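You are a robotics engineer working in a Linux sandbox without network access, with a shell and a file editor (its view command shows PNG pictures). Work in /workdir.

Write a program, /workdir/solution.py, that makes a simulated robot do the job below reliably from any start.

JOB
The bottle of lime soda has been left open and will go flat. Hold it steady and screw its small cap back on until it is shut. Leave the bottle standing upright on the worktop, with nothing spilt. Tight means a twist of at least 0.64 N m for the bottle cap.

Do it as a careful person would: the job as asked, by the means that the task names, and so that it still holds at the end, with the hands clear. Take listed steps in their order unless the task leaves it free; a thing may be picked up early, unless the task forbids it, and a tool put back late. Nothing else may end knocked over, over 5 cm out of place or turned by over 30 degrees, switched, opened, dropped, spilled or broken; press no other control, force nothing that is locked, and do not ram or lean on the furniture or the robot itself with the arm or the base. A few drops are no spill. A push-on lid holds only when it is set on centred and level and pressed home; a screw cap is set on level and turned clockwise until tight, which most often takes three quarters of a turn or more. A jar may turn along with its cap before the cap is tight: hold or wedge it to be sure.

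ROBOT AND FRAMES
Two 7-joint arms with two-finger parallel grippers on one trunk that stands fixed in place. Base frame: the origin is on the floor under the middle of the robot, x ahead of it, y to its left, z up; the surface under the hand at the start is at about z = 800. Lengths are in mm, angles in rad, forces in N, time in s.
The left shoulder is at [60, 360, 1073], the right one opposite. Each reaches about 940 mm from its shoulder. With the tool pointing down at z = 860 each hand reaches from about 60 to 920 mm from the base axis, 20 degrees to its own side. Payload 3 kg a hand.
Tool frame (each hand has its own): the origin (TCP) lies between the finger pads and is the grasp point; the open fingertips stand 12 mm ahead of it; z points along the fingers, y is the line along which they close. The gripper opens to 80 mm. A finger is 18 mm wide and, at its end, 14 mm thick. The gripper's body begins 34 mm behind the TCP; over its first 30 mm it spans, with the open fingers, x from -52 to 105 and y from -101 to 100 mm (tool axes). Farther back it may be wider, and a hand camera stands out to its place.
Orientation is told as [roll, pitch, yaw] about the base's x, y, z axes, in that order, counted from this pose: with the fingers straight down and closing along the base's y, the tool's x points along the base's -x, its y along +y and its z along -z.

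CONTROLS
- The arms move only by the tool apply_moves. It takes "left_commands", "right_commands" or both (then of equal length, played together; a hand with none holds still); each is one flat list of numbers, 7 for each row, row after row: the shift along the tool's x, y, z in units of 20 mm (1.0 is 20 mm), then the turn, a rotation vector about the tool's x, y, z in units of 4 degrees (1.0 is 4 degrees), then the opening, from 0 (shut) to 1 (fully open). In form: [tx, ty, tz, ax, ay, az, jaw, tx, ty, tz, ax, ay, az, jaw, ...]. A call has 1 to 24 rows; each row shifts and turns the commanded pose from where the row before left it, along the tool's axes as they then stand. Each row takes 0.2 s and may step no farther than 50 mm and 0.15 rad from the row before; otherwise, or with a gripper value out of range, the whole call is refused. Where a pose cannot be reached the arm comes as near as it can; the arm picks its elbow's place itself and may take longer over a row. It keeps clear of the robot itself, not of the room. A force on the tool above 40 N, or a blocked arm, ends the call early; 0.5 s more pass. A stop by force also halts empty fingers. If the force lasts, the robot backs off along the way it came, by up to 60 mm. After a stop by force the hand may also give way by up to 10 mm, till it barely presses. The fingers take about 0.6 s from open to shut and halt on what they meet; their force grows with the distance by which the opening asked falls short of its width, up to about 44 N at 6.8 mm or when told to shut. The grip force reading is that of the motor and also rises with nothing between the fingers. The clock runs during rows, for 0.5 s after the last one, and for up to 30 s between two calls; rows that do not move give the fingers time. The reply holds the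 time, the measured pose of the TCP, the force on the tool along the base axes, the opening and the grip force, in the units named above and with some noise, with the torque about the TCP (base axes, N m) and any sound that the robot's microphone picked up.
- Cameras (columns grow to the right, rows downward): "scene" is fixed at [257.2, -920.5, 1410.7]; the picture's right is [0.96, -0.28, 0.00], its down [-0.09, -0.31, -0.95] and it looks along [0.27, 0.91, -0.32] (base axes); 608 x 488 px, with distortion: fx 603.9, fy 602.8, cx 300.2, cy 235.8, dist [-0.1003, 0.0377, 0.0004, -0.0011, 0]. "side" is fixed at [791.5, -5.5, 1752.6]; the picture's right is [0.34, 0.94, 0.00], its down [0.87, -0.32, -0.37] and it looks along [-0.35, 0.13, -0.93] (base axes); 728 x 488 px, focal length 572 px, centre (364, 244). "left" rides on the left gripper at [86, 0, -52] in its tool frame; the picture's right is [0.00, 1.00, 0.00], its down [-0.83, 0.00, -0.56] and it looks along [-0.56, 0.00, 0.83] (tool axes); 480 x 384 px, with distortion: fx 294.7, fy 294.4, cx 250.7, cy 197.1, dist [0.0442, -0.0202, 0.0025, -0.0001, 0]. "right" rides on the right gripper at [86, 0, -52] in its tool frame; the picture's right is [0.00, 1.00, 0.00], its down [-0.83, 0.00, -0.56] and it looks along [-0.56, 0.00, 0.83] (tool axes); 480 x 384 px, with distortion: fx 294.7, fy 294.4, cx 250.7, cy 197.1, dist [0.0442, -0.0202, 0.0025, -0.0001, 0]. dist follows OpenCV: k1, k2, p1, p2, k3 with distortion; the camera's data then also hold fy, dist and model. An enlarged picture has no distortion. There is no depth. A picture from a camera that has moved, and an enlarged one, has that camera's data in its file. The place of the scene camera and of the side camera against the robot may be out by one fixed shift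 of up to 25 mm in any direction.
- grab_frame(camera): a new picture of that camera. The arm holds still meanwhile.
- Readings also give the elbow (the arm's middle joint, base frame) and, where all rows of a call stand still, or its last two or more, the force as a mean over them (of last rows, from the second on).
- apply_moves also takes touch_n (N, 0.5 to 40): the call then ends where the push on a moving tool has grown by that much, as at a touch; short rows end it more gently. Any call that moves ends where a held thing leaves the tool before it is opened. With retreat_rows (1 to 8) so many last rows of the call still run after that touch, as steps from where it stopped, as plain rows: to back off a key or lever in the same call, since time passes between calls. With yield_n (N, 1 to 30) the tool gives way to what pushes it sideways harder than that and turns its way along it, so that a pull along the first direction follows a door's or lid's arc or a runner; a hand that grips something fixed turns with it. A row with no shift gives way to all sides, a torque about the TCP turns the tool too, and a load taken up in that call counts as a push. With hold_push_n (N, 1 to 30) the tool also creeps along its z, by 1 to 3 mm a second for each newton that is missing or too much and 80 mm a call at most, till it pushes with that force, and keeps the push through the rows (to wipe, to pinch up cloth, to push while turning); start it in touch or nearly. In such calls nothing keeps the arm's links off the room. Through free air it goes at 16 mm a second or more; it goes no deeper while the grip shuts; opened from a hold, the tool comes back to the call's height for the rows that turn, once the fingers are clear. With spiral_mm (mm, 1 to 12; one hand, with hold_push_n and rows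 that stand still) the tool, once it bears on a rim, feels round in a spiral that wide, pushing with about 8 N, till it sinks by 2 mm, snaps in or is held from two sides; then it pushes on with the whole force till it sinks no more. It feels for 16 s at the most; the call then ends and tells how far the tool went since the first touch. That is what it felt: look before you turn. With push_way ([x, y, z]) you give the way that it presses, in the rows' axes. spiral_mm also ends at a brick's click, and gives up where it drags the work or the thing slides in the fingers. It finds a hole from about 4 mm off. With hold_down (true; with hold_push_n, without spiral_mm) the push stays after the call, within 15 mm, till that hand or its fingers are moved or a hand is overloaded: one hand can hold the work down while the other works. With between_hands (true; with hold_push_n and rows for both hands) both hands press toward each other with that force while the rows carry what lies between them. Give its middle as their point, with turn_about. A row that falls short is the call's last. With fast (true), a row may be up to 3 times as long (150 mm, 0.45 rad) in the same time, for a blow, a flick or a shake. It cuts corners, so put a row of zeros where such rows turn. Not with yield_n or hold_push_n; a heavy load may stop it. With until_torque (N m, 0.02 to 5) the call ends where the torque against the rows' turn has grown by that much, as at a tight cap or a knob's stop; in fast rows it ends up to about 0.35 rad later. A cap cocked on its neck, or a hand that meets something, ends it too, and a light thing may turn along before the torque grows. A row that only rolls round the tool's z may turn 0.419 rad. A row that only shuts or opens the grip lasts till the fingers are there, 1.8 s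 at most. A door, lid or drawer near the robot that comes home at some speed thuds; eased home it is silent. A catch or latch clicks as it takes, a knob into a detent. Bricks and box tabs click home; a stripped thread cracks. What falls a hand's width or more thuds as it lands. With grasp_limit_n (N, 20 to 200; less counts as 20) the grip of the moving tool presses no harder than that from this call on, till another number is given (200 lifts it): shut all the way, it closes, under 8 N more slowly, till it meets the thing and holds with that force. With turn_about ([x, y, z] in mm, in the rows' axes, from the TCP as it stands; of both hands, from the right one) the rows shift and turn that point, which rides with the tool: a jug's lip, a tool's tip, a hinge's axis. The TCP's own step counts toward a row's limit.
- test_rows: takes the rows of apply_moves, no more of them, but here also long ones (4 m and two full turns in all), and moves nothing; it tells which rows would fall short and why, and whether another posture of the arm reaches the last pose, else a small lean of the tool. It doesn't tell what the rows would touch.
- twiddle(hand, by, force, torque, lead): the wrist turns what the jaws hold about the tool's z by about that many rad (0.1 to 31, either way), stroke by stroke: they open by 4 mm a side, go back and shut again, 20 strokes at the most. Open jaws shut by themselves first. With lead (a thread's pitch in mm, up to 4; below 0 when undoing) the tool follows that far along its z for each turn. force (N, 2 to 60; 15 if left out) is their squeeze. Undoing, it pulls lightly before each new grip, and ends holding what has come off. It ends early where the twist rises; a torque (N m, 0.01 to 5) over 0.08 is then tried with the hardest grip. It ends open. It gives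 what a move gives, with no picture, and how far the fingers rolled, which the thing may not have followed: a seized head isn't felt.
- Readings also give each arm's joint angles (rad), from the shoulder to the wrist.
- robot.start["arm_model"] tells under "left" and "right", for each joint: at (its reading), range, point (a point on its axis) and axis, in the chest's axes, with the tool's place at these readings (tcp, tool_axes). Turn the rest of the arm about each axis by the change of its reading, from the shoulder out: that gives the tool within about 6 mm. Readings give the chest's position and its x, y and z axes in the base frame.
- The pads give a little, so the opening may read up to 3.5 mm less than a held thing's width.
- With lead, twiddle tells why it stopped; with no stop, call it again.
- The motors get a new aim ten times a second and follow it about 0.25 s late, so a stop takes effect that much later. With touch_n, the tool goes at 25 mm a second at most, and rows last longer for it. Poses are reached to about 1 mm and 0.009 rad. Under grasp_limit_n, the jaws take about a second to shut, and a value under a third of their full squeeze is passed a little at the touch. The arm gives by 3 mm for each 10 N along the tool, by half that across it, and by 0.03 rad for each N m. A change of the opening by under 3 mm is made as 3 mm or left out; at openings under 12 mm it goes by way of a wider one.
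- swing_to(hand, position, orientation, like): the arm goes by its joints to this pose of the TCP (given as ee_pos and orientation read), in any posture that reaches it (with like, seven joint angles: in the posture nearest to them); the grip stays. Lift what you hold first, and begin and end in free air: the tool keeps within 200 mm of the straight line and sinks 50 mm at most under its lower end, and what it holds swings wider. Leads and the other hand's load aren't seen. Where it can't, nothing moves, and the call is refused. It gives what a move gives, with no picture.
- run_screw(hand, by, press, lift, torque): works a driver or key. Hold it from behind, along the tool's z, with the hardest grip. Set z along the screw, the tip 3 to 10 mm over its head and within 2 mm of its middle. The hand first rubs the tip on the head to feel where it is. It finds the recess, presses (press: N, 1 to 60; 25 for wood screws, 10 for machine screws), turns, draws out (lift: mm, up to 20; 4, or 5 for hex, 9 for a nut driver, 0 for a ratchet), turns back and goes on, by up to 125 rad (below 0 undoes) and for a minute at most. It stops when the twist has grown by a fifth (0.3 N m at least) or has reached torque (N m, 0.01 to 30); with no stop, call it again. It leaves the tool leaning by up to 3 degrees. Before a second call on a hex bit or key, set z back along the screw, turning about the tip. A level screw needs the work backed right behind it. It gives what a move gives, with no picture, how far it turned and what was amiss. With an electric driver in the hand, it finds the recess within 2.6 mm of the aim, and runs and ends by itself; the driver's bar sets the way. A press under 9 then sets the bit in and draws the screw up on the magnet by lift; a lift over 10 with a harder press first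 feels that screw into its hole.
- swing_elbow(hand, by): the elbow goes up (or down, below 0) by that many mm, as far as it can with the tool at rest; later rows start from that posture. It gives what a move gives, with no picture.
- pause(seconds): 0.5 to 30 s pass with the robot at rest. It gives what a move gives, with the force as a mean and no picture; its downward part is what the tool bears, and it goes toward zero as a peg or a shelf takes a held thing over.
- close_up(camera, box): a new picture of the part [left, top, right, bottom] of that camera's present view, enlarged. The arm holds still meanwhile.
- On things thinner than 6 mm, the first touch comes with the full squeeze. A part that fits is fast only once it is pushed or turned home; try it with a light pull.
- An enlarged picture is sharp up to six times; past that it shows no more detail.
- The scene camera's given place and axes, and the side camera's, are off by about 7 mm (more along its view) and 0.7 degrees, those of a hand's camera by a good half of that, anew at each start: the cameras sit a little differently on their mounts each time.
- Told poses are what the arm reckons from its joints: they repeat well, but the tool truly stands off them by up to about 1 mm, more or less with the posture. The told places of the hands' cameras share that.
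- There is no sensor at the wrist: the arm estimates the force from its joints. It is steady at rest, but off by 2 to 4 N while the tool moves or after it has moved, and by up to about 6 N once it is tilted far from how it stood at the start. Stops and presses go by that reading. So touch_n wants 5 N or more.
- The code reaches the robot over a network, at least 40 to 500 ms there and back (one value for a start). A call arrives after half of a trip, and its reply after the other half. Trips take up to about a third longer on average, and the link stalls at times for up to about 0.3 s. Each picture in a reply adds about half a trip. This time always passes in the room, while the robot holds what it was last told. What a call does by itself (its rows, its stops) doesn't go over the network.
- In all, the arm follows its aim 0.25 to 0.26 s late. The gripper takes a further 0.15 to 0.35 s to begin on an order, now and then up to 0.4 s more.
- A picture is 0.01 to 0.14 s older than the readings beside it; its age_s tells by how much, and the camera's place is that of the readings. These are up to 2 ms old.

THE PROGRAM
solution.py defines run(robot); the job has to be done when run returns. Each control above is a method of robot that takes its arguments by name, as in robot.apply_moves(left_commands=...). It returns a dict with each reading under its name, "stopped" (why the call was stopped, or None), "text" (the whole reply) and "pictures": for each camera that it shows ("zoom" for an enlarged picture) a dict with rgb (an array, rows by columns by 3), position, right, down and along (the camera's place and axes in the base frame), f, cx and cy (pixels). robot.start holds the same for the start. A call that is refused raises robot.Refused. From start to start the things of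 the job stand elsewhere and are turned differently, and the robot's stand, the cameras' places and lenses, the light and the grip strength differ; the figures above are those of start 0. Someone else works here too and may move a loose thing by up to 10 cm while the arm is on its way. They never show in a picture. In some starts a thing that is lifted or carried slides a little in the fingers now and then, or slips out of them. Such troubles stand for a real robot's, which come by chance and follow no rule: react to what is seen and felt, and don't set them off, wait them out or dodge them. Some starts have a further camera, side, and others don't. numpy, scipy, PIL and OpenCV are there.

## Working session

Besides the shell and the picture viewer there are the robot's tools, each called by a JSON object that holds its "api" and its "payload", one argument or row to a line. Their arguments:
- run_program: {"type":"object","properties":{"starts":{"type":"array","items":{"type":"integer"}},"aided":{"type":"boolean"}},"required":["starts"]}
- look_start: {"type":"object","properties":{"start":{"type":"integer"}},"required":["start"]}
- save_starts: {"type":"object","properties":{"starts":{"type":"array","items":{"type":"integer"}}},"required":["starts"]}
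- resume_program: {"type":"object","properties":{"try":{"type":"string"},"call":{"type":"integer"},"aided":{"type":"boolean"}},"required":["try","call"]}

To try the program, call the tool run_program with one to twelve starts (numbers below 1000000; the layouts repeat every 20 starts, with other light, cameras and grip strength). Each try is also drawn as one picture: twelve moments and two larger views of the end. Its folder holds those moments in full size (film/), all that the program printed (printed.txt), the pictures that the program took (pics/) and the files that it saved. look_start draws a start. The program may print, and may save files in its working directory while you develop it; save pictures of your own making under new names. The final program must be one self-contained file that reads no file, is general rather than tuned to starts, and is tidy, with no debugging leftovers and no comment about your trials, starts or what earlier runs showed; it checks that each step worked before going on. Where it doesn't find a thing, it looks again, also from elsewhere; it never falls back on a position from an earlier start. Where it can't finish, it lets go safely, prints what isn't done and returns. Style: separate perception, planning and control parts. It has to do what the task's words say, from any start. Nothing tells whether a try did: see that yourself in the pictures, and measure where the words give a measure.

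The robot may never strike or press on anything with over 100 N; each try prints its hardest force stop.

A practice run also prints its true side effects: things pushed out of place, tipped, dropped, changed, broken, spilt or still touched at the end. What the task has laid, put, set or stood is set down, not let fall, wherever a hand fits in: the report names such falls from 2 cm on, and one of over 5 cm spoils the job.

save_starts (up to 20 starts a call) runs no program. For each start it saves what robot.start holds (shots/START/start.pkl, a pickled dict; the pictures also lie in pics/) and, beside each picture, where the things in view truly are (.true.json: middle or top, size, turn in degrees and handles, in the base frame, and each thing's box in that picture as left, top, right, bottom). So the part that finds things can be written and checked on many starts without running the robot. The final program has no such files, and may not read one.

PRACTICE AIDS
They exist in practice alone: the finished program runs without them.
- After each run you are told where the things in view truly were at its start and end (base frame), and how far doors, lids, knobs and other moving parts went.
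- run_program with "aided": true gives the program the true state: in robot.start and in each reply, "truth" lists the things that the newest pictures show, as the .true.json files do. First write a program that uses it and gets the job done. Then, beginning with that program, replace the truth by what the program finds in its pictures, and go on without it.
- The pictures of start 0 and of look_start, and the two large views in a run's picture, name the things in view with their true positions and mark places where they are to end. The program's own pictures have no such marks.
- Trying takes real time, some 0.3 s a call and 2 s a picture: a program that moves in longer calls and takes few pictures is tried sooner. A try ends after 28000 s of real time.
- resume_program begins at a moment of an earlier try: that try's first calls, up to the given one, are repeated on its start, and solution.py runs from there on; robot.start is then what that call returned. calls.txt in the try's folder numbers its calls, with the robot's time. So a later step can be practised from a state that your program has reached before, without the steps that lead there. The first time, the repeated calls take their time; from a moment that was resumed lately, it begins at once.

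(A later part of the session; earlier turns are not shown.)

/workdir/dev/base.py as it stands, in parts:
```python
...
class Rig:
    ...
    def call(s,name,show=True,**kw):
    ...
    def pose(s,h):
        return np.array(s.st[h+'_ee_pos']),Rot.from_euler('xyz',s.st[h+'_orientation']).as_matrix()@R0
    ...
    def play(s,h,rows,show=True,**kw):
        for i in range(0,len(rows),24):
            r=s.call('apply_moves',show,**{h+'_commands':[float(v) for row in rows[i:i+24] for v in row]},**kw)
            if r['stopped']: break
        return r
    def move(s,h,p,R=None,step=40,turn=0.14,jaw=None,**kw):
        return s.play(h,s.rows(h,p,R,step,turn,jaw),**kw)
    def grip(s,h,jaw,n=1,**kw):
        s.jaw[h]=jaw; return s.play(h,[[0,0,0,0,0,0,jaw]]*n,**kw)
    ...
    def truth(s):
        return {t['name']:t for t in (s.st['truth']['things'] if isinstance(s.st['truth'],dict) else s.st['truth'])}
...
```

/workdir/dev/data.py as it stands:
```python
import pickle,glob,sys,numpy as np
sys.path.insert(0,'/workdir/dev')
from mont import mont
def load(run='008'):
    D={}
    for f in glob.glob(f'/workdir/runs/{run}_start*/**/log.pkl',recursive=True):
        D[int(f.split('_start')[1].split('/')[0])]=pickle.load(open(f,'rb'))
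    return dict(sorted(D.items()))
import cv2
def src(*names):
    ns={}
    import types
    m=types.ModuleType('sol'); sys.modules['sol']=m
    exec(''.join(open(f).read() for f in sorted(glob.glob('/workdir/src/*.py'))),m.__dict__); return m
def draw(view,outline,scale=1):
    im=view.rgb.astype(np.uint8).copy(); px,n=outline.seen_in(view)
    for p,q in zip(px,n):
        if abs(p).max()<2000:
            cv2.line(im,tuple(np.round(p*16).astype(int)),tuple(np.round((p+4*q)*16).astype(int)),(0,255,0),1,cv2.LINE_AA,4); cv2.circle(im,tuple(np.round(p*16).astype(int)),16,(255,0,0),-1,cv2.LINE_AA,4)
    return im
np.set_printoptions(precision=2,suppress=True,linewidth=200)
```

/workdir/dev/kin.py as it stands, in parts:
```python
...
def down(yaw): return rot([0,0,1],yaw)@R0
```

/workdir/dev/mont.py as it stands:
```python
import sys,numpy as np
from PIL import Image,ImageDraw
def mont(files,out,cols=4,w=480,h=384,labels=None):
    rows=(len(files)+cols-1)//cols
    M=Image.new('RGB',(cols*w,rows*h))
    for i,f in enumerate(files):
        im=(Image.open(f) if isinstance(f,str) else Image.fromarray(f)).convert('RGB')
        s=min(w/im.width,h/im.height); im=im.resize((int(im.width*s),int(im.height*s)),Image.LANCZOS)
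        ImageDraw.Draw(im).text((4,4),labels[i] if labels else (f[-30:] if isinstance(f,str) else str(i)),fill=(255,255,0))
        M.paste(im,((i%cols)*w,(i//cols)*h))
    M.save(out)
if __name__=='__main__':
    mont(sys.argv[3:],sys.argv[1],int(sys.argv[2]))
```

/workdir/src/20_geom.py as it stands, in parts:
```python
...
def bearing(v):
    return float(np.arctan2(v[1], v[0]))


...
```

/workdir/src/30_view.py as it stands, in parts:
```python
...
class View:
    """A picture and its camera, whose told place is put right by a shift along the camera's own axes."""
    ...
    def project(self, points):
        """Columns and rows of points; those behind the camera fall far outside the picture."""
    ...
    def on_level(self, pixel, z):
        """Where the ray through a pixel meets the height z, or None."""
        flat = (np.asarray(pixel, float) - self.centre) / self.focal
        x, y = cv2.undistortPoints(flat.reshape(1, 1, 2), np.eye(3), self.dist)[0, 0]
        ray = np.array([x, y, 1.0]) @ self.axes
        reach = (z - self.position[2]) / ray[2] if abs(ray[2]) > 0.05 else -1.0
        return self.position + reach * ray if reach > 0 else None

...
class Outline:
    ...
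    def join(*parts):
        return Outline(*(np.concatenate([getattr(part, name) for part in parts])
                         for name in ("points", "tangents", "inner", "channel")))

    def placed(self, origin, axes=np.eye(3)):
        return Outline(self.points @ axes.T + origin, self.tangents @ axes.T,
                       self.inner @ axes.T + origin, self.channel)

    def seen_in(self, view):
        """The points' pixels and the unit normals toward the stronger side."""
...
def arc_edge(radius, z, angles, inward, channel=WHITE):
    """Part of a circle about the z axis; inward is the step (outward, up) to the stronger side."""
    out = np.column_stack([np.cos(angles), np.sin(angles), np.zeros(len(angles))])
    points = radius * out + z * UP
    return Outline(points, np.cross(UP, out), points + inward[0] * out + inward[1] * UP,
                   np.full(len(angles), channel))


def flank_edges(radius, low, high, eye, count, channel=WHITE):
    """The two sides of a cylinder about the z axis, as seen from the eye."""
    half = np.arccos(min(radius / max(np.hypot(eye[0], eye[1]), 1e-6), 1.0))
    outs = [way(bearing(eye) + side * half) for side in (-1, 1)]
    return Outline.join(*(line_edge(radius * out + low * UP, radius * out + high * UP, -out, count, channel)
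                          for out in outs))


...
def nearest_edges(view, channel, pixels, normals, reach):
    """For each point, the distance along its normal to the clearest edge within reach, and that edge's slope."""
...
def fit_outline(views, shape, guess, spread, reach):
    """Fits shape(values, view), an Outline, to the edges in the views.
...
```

View /workdir/dev/v.png

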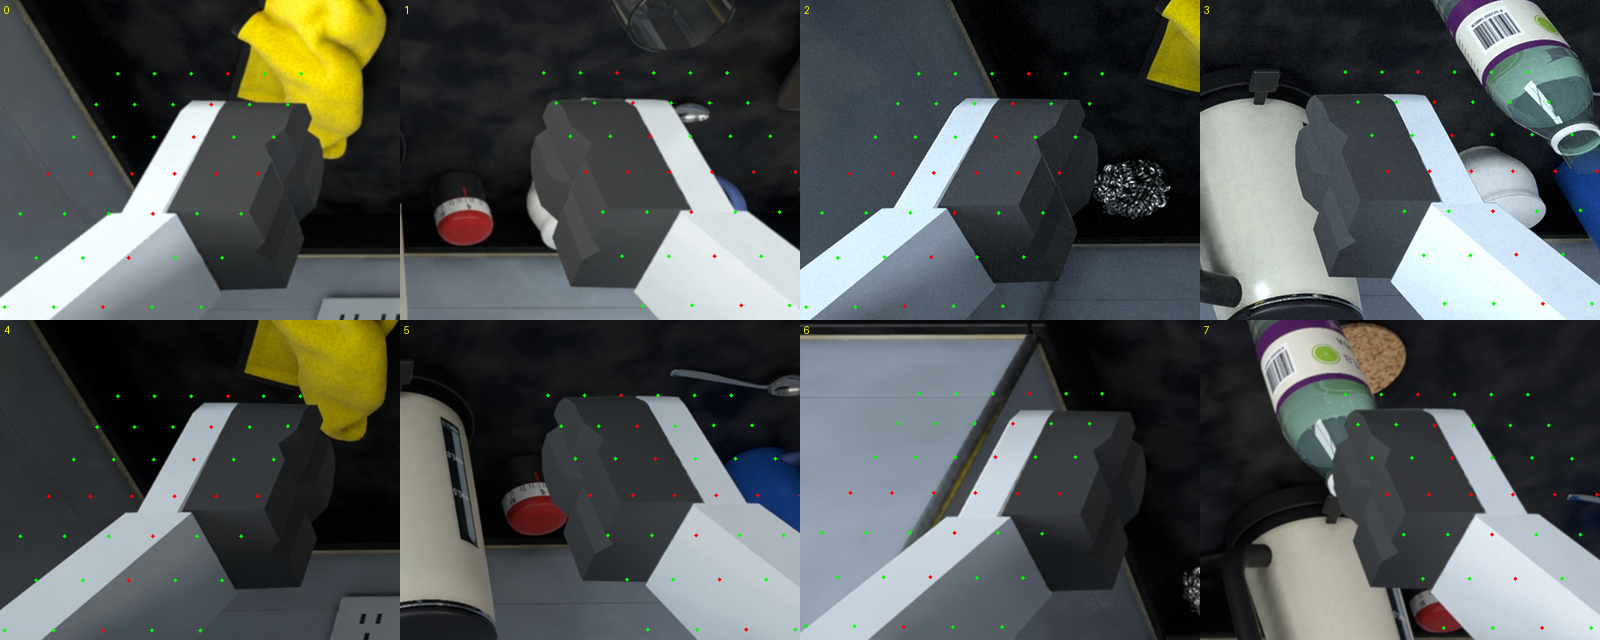

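```bash
cd /workdir; cat > dev/ba.py <<'E'
from data import *
from scipy.spatial.transform import Rotation as Rot
from scipy.optimize import least_squares
from scipy.sparse import lil_matrix
S=src(); D=load(); O=S.Outline
names='xf yi yo zt zr yr y0 sl  crb crt ch  ro ri rt rb'.split()
P0=np.array([9,48.5,53.3,11,-4.5,46.8,55.5,0.85, 15.4,15.2,15.6, 15.5,13.5,1000,996.5]); PS=np.array([1,1,1,1,1,1,1,.2, .5,.5,.5, .5,.5,2,2])
def finger(P,s):
    xf,yi,yo,zt,zr,yr,y0,sl=P[:8]; L=S.line_edge
    return O.join(L([xf,s*yi,zr+2],[xf,s*yi,zt-1.5],[0,s,0],14),L([xf,s*yo,zr+2],[xf,s*yo,zt-3],[0,-s,0],10),L([xf,s*(yi+1),zt],[xf,s*(yo-1.8),zt],[0,0,-1],6),
      L([xf-2,s*yr,zr],[-xf+3,s*yr,zr],[0,s,0],12),L([xf,s*(y0+1.5*sl),zr-1.5],[xf,s*(y0+7*sl),zr-7],[0,-s,0],8))
def cap(P,eye):
    rb,rt,h=P[8:11]; a=S.bearing(eye); half=np.arccos(rb/np.hypot(*eye[:2]))
    return O.join(S.arc_edge(rb,0,a+np.linspace(-1,1,24)*(half-.15),(-1,.5)),S.arc_edge(rt,h,a+np.pi+np.linspace(-1,1,28)*(np.pi-half-.1),(-1,-.5)),S.flank_edges(rb,3,13,eye,6))
def ring(P,eye):
    ro,ri,zt,zb=P[11:15]; a=S.bearing(eye); half=np.arccos(ro/np.hypot(*eye[:2]))
    return O.join(S.arc_edge(ro,zb,a+np.linspace(-1,1,24)*(half-.1),(-1,.5)),S.arc_edge(ro,zt,a+np.pi+np.linspace(-1,1,28)*(np.pi-half-.1),(-1,-.5)),S.arc_edge(ri,zt,a+np.linspace(-1,1,20)*1.3,(1,0)))
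shots=[];cams={}
for s,d in D.items():
    T=d['log'][-1]['truth']
    for e in d['log']:
        if e['tag'] not in('finger','cap','ring'): continue
        v=S.View(e['pic']); p,R=e['pose']
        if e['tag']=='finger':
            sg=np.sign(((v.on_level((240,192),p[2])-p)@R)[1]); f=lambda P,eye,o,p=p,R=R,sg=sg:finger(P,sg).placed(p+o,R)
        elif e['tag']=='cap':
            c=np.r_[T['bottle cap']['centre'][:2],800]; f=lambda P,eye,o,c=c:cap(P,eye-c).placed(c+o)
        else:
            c=np.r_[T['bottle of lime soda']['centre'][:2],0]; f=lambda P,eye,o,c=c:ring(P,eye-c).placed(c+o)
        shots.append(dict(s=s,tag=e['tag'],v=v,f=f,cam=cams.setdefault((s,e['hand']),len(cams)),pos=v.position.copy(),ax=v.axes.copy(),o=np.zeros(3)))
def mark(sh,P,first):
    v=sh['v']; v.position=sh['pos'];v.axes=sh['ax']
    fit=S.fit_outline([v],lambda o,v:sh['f'](P,v.position,o),sh['o'],[4,4,4],7 if first else 1); sh['o']=fit.values
    ol=sh['f'](P,v.position,fit.values); px,n=ol.seen_in(v); off,sl=S.nearest_edges(v,ol.channel,px,n,5 if first else 2.5)
    sh.update(edge=px+off[:,None]*n,n=n,w=np.clip(sl/20,0,1)*(sl>5),fit=fit,ol=ol)
nP=len(P0); nc=len(cams); ns=len(shots); x=np.r_[P0,np.zeros(6*nc+3*ns)]
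def res(x,det=False):
    P=x[:nP];C=x[nP:nP+6*nc].reshape(-1,6);K=x[nP+6*nc:].reshape(-1,3);r=[]
    for sh,k in zip(shots,K):
        c=C[sh['cam']]; v=sh['v']; v.position=sh['pos']+c[:3]@sh['ax']; v.axes=Rot.from_rotvec(c[3:]/100).as_matrix()@sh['ax']
        m=((v.project(sh['f'](P,sh['pos'],k).points)-sh['edge'])*sh['n']).sum(1); r.append(sh['w']*np.arctan(m)*1.0)
    if det: return r
    return np.concatenate(r+[(P-P0)/PS/2,(C/[2.3,2.3,2.3,.45,.45,.45]).ravel(),(K/np.array([[.05 if sh['tag']=='finger' else .5] for sh in shots])).ravel()])
for it in range(3):
    for sh in shots: mark(sh,x[:nP],it==0)
    N=len(res(x)); sp=lil_matrix((N,len(x)),dtype=int); i=0
    for j,sh in enumerate(shots):
        n=len(sh['w']); sp[i:i+n,:nP]=1; sp[i:i+n,nP+6*sh['cam']:nP+6*sh['cam']+6]=1; sp[i:i+n,nP+6*nc+3*j:nP+6*nc+3*j+3]=1; i+=n
    for j in range(len(x)): sp[i+j,j]=1
    from scipy.optimize._numdiff import approx_derivative
    for k in range(12):
        if it==0 and k==0:
            for j,sh in enumerate(shots): x[nP+6*nc+3*j:nP+6*nc+3*j+3]=sh['o']
        J=approx_derivative(res,x,sparsity=sp,method='2-point').toarray(); r=res(x); dx=np.linalg.solve(J.T@J+1e-6*np.eye(len(x)),-J.T@r); t=1
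        while (res(x+t*dx)**2).sum()>(r**2).sum() and t>.01: t/=2
        x=x+t*dx
    print(dict(zip(names,x[:nP].round(2).tolist()))); print('sd',np.sqrt(np.diag(np.linalg.inv(J.T@J)))[:nP])
    for t in('finger','cap','ring'): print(t,np.sqrt(np.mean(np.concatenate([r for r,sh in zip(res(x,1),shots) if sh['tag']==t])**2)),np.round([sh['fit'].support for sh in shots if sh['tag']==t],2))
C=x[nP:nP+6*nc].reshape(-1,6);print(C.mean(0),C.std(0)); print(x[nP+6*nc:].reshape(-1,3)[[sh['tag']!='finger' for sh in shots]].std(0))
ims=[]
for t in('finger','cap','ring'):
    for sh in sorted([sh for sh in shots if sh['tag']==t],key=lambda sh:sh['fit'].support)[:3]:
        sh['v'].position=sh['pos'];sh['v'].axes=sh['ax'];ims.append(draw(sh['v'],sh['ol']))
mont(ims,'dev/v.png',3,400,320)
E
cd dev; cd ..; time PYTHONPATH=dev python3 dev/ba.py
```

```text
Traceback (most recent call last):
  File "/workdir/dev/ba.py", line 1, in <module>
    from data import *
  File "/workdir/dev/data.py", line 9, in <module>
    import cv2
ModuleNotFoundError: No module named 'cv2'

real	0m0.272s
user	0m0.245s
sys	0m0.034s
```

View /workdir/dev/v.png

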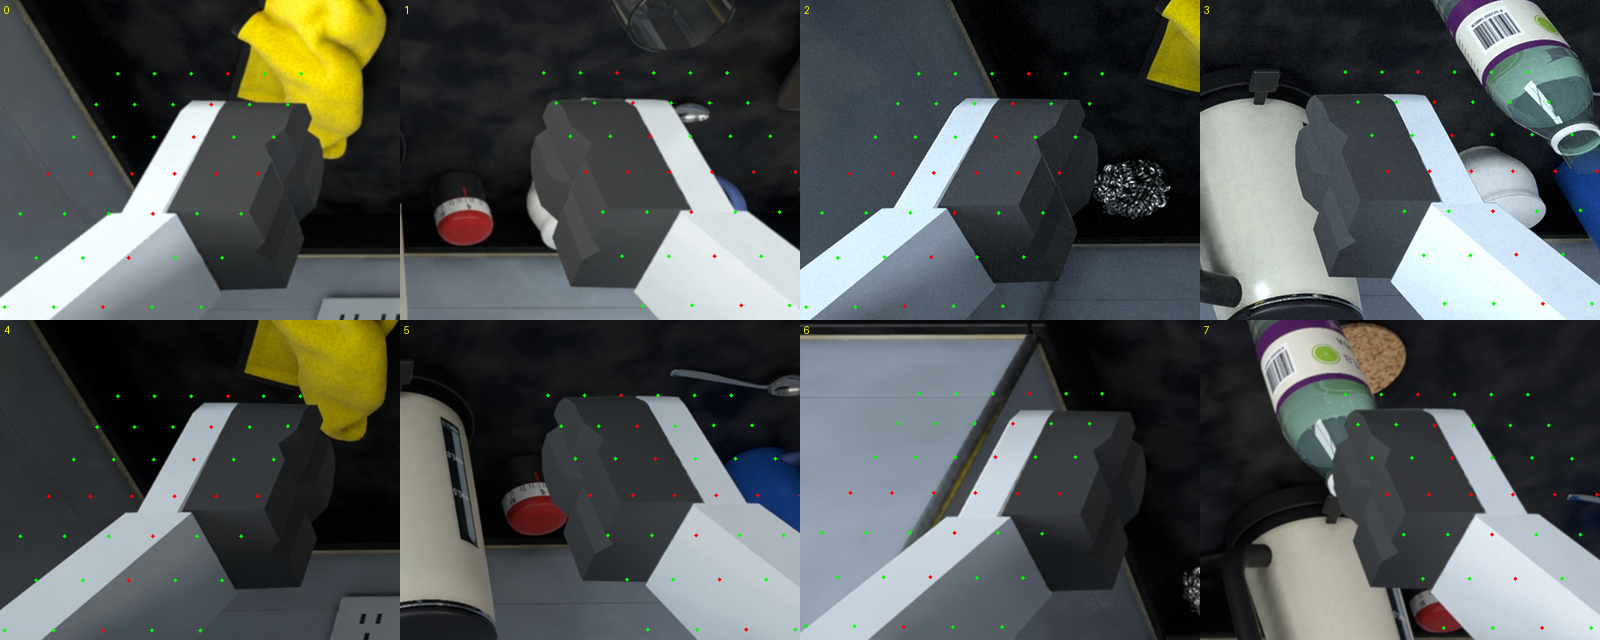

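```bash
cd /workdir; time python3 dev/ba.py
```

```text
{'xf': 9.82, 'yi': 48.57, 'yo': 53.4, 'zt': 9.62, 'zr': -5.78, 'yr': 47.2, 'y0': 54.24, 'sl': 1.0, 'crb': 15.92, 'crt': 15.6, 'ch': 14.53, 'ro': 15.18, 'ri': 13.08, 'rt': 998.06, 'rb': 994.61}
sd [0.77 0.5  0.55 0.64 0.52 0.5  0.59 0.03 0.04 0.04 0.06 0.03 0.03 0.31 0.31]
finger 0.34521294466212965 [0.86 0.84 0.64 0.84 0.84 0.84 0.84 0.84 0.84 0.84 0.8  0.26 0.84 0.84 0.84 0.78 0.74 0.84 0.84 0.78 0.84 0.84 0.82 0.84 0.84 0.86 0.84 0.84 0.6  0.76 0.66 0.76 0.88 0.9  0.84 0.84 0.82 0.84 0.82
 0.84]
cap 0.3913373116643011 [0.7  0.78 0.77 0.75 0.39 0.3  0.78 0.77 0.78 0.77 0.73 0.8  0.73 0.78 0.69 0.77]
ring 0.3442794486192848 [1.   0.97 0.99 0.99 0.99 1.   0.22 0.28 1.   0.99 0.99 0.97 1.   1.   0.94 0.92 1.   1.   1.   1.  ]
{'xf': 9.95, 'yi': 48.54, 'yo': 53.36, 'zt': 9.58, 'zr': -5.81, 'yr': 47.17, 'y0': 54.79, 'sl': 0.64, 'crb': 15.93, 'crt': 15.61, 'ch': 14.47, 'ro': 15.2, 'ri': 13.1, 'rt': 997.79, 'rb': 994.33}
sd [0.76 0.49 0.54 0.64 0.51 0.49 0.59 0.04 0.03 0.04 0.06 0.03 0.03 0.3  0.3 ]
finger 0.32722268841330676 [0.86 0.82 0.88 0.88 0.84 0.88 0.86 0.86 0.88 0.86 0.82 0.32 0.9  0.88 0.86 0.84 0.7  0.86 0.86 0.84 0.88 0.88 0.82 0.88 0.86 0.88 0.86 0.88 0.76 0.78 0.86 0.86 0.86 0.86 0.88 0.84 0.86 0.86 0.82
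 0.88]
cap 0.36810698381585727 [0.98 1.   0.98 1.   0.97 0.31 0.98 1.   1.   1.   0.97 1.   0.97 1.   0.98 1.  ]
ring 0.2641283052493704 [0.99 0.97 0.99 0.99 0.99 1.   0.99 0.12 1.   0.99 0.99 0.99 1.   1.   1.   1.   1.   1.   1.   1.  ]
{'xf': 10.03, 'yi': 48.5, 'yo': 53.32, 'zt': 9.54, 'zr': -5.91, 'yr': 47.07, 'y0': 54.76, 'sl': 0.67, 'crb': 15.93, 'crt': 15.6, 'ch': 14.49, 'ro': 15.21, 'ri': 13.1, 'rt': 997.72, 'rb': 994.26}
sd [0.75 0.49 0.54 0.63 0.51 0.48 0.56 0.01 0.03 0.04 0.06 0.03 0.03 0.3  0.3 ]
finger 0.3283878360869086 [0.94 0.82 0.9  0.9  0.84 0.88 0.88 0.92 0.96 0.88 0.84 0.36 0.92 1.   0.98 1.   0.76 1.   0.88 0.92 0.86 0.96 0.94 0.9  1.   0.96 1.   0.92 0.84 0.78 0.94 0.96 1.   0.9  0.98 0.84 0.86 0.96 0.94
 0.94]
cap 0.3777956913973089 [0.98 1.   0.98 1.   0.97 0.44 0.98 1.   1.   1.   0.97 1.   0.98 1.   0.97 1.  ]
ring 0.2630365671236919 [0.99 0.97 0.99 0.99 0.99 1.   0.99 0.14 1.   0.99 0.99 0.99 1.   1.   1.   1.   1.   1.   1.   1.  ]
[ 0.32  1.11  0.41  0.   -0.1  -0.08] [2.95 2.53 3.35 0.31 0.45 0.4 ]
[0.28 0.37 0.4 ]
real	0m42.792s
user	0m46.081s
sys	0m0.644s
```

View /workdir/dev/v.png

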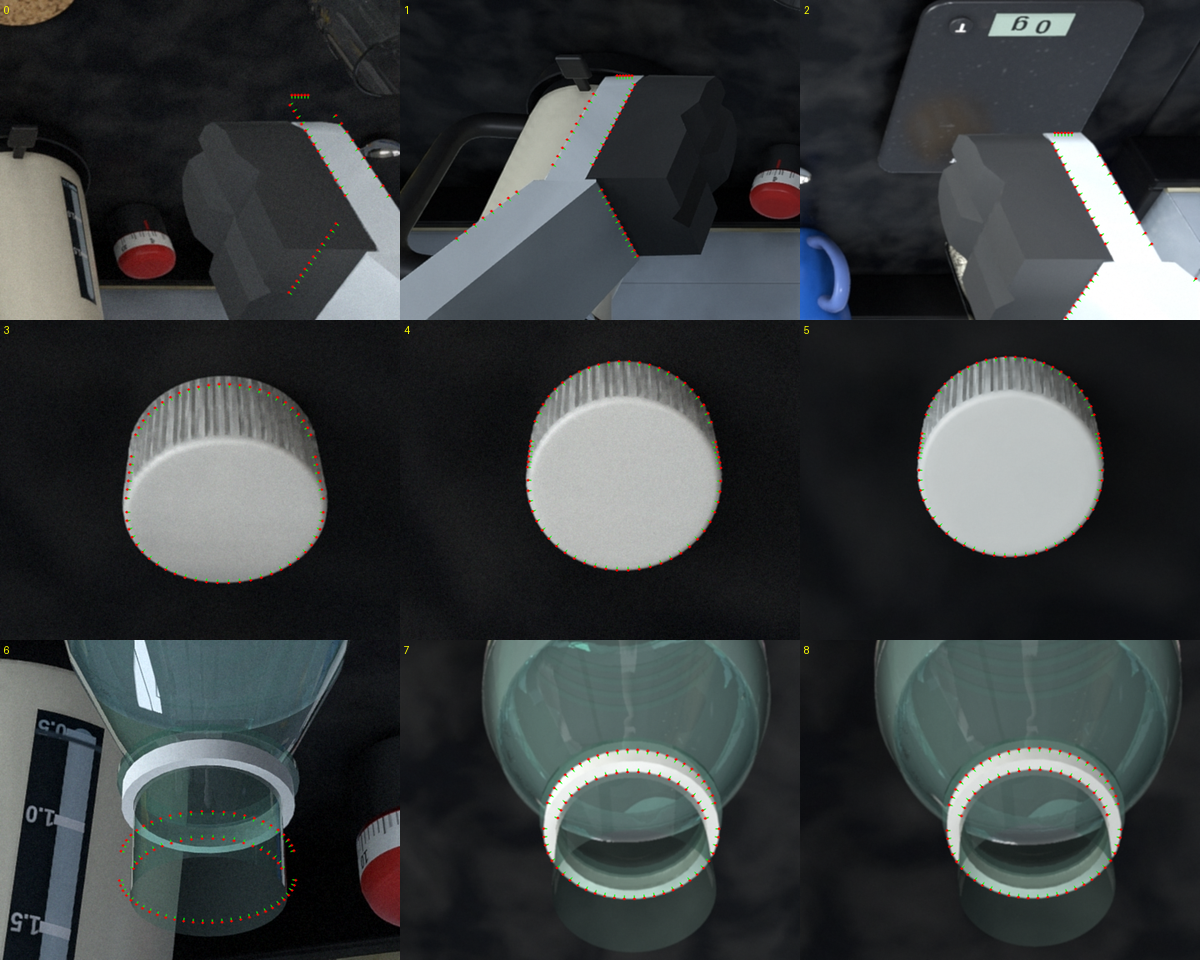

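```bash
cd /workdir; cat > dev/e8.py <<'E'
def run(robot):
    import warnings; warnings.simplefilter('ignore')
    g=Rig(robot); g.jaw={'left':0.0,'right':0.0}
    def tr():
        g.call('grab_frame',False,camera='right'); T=g.truth(); return [(v['centre'],v['tilt']) for k,v in T.items() if 'bottle' in k]
    g.grip('left',0.0,n=2,grasp_limit_n=40,show=False)
    b=tr()[0][0]
    for dx,dy in((5,0),(4,0),(0,3),(-3,0),(2.2,0),(0,-2),(1.5,0),(0,1)):
        for k in range(2): g.move('right',[b[0]+dx,b[1]+dy,1033],down(0),show=False)
        p=g.pose('right')[0]
        g.play('right',[[0,0,0.1,0,0,0,0]]*8,touch_n=6,show=False)
        print((p[:2]-b[:2]).round(1),'->',(g.pose('right')[0]-[b[0],b[1],0]).round(1),g.st['right_contact_force'],tr())
        r=g.play('right',[[0,0,-0.1,0,0,0,0]]*int((1034-g.pose('right')[0][2])/2),touch_n=8,show=False)
        if r['stopped']: print('stuck',r['stopped'],g.pose('right')[0]); break
E
cat dev/kin.py dev/base.py dev/e8.py > solution.py
```

```text
(no output)
```

{"api": "resume_program", "payload": {
  "try": "002_start15",
  "call": 18,
  "aided": true
}}

```text
start 15: the program ran to its end; ended at 68 s after 42 calls; force stops 0; side effects: soda bottle is still touched; soda bottle/cap is still touched; picture: runs/009_start15/film.png
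truly, at the start (base frame, mm): bottle of lime soda middle [550.0, 110.0, 907.0], turned -171.0 degrees; bottle cap middle [680.0, -80.0, 808.0], turned 0.0 degrees; coaster middle [830.0, -80.0, 803.0], turned 10.0 degrees
truly, at the end (base frame, mm): bottle of lime soda middle [551.0, 111.0, 907.0], turned -171.0 degrees; bottle cap middle [549.0, 111.0, 1026.0], turned 0.0 degrees; glass mug middle [816.0, 216.0, 847.0], turned 118.0 degrees; coaster middle [830.0, -80.0, 803.0], turned 10.0 degrees; kitchen scale tare button middle [844.0, 435.0, 819.0], slid to -0.0 (shut 0.0, open 2.0)
truly, parts that move: kitchen scale tare button slides from 0 (shut) to 2 (open) mm: -0 at the start, -0 to -0 on the way, -0 at the end
[4.8 0. ] -> [ 4.8000e+00 -1.0000e-01  1.0284e+03] [-0.2, -0.1, 1.6] [([550.0, 110.0, 907.0], 0), ([554.0, 110.0, 1022.0], 0)]
[4.1 0.5] -> [3.9000e+00 6.0000e-01 1.0283e+03] [-1.9, -0.2, 2.8] [([550.0, 110.0, 907.0], 0), ([553.0, 111.0, 1022.0], 0)]
[0.  3.1] -> [   0.     3.2 1028.5] [0.4, 1.4, 1.2] [([550.0, 110.0, 907.0], 0), ([549.0, 114.0, 1022.0], 0)]
[-3.3  0.7] -> [  -3.     1.1 1028.3] [-0.5, -0.6, 2.3] [([550.0, 110.0, 907.0], 0), ([546.0, 112.0, 1022.0], 0)]
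[ 2.1 -0.6] -> [1.7000e+00 2.0000e-01 1.0215e+03] [-1.3, 0.3, 0.1] [([551.0, 111.0, 907.0], 0), ([551.0, 111.0, 1015.0], 0)]
[ 0.4 -2.4] -> [ 5.0000e-01 -2.0000e+00  1.0283e+03] [0.6, 1.0, -0.3] [([550.0, 111.0, 907.0], 0), ([550.0, 108.0, 1022.0], 0)]
[ 1.6 -0.2] -> [1.8000e+00 6.0000e-01 1.0214e+03] [-0.1, 0.3, 1.5] [([551.0, 111.0, 907.0], 0), ([551.0, 111.0, 1015.0], 0)]
[0.  1.4] -> [3.0000e-01 5.0000e-01 1.0284e+03] [0.2, 0.7, 1.4] [([551.0, 111.0, 907.0], 0), ([549.0, 111.0, 1022.0], 0)]
```

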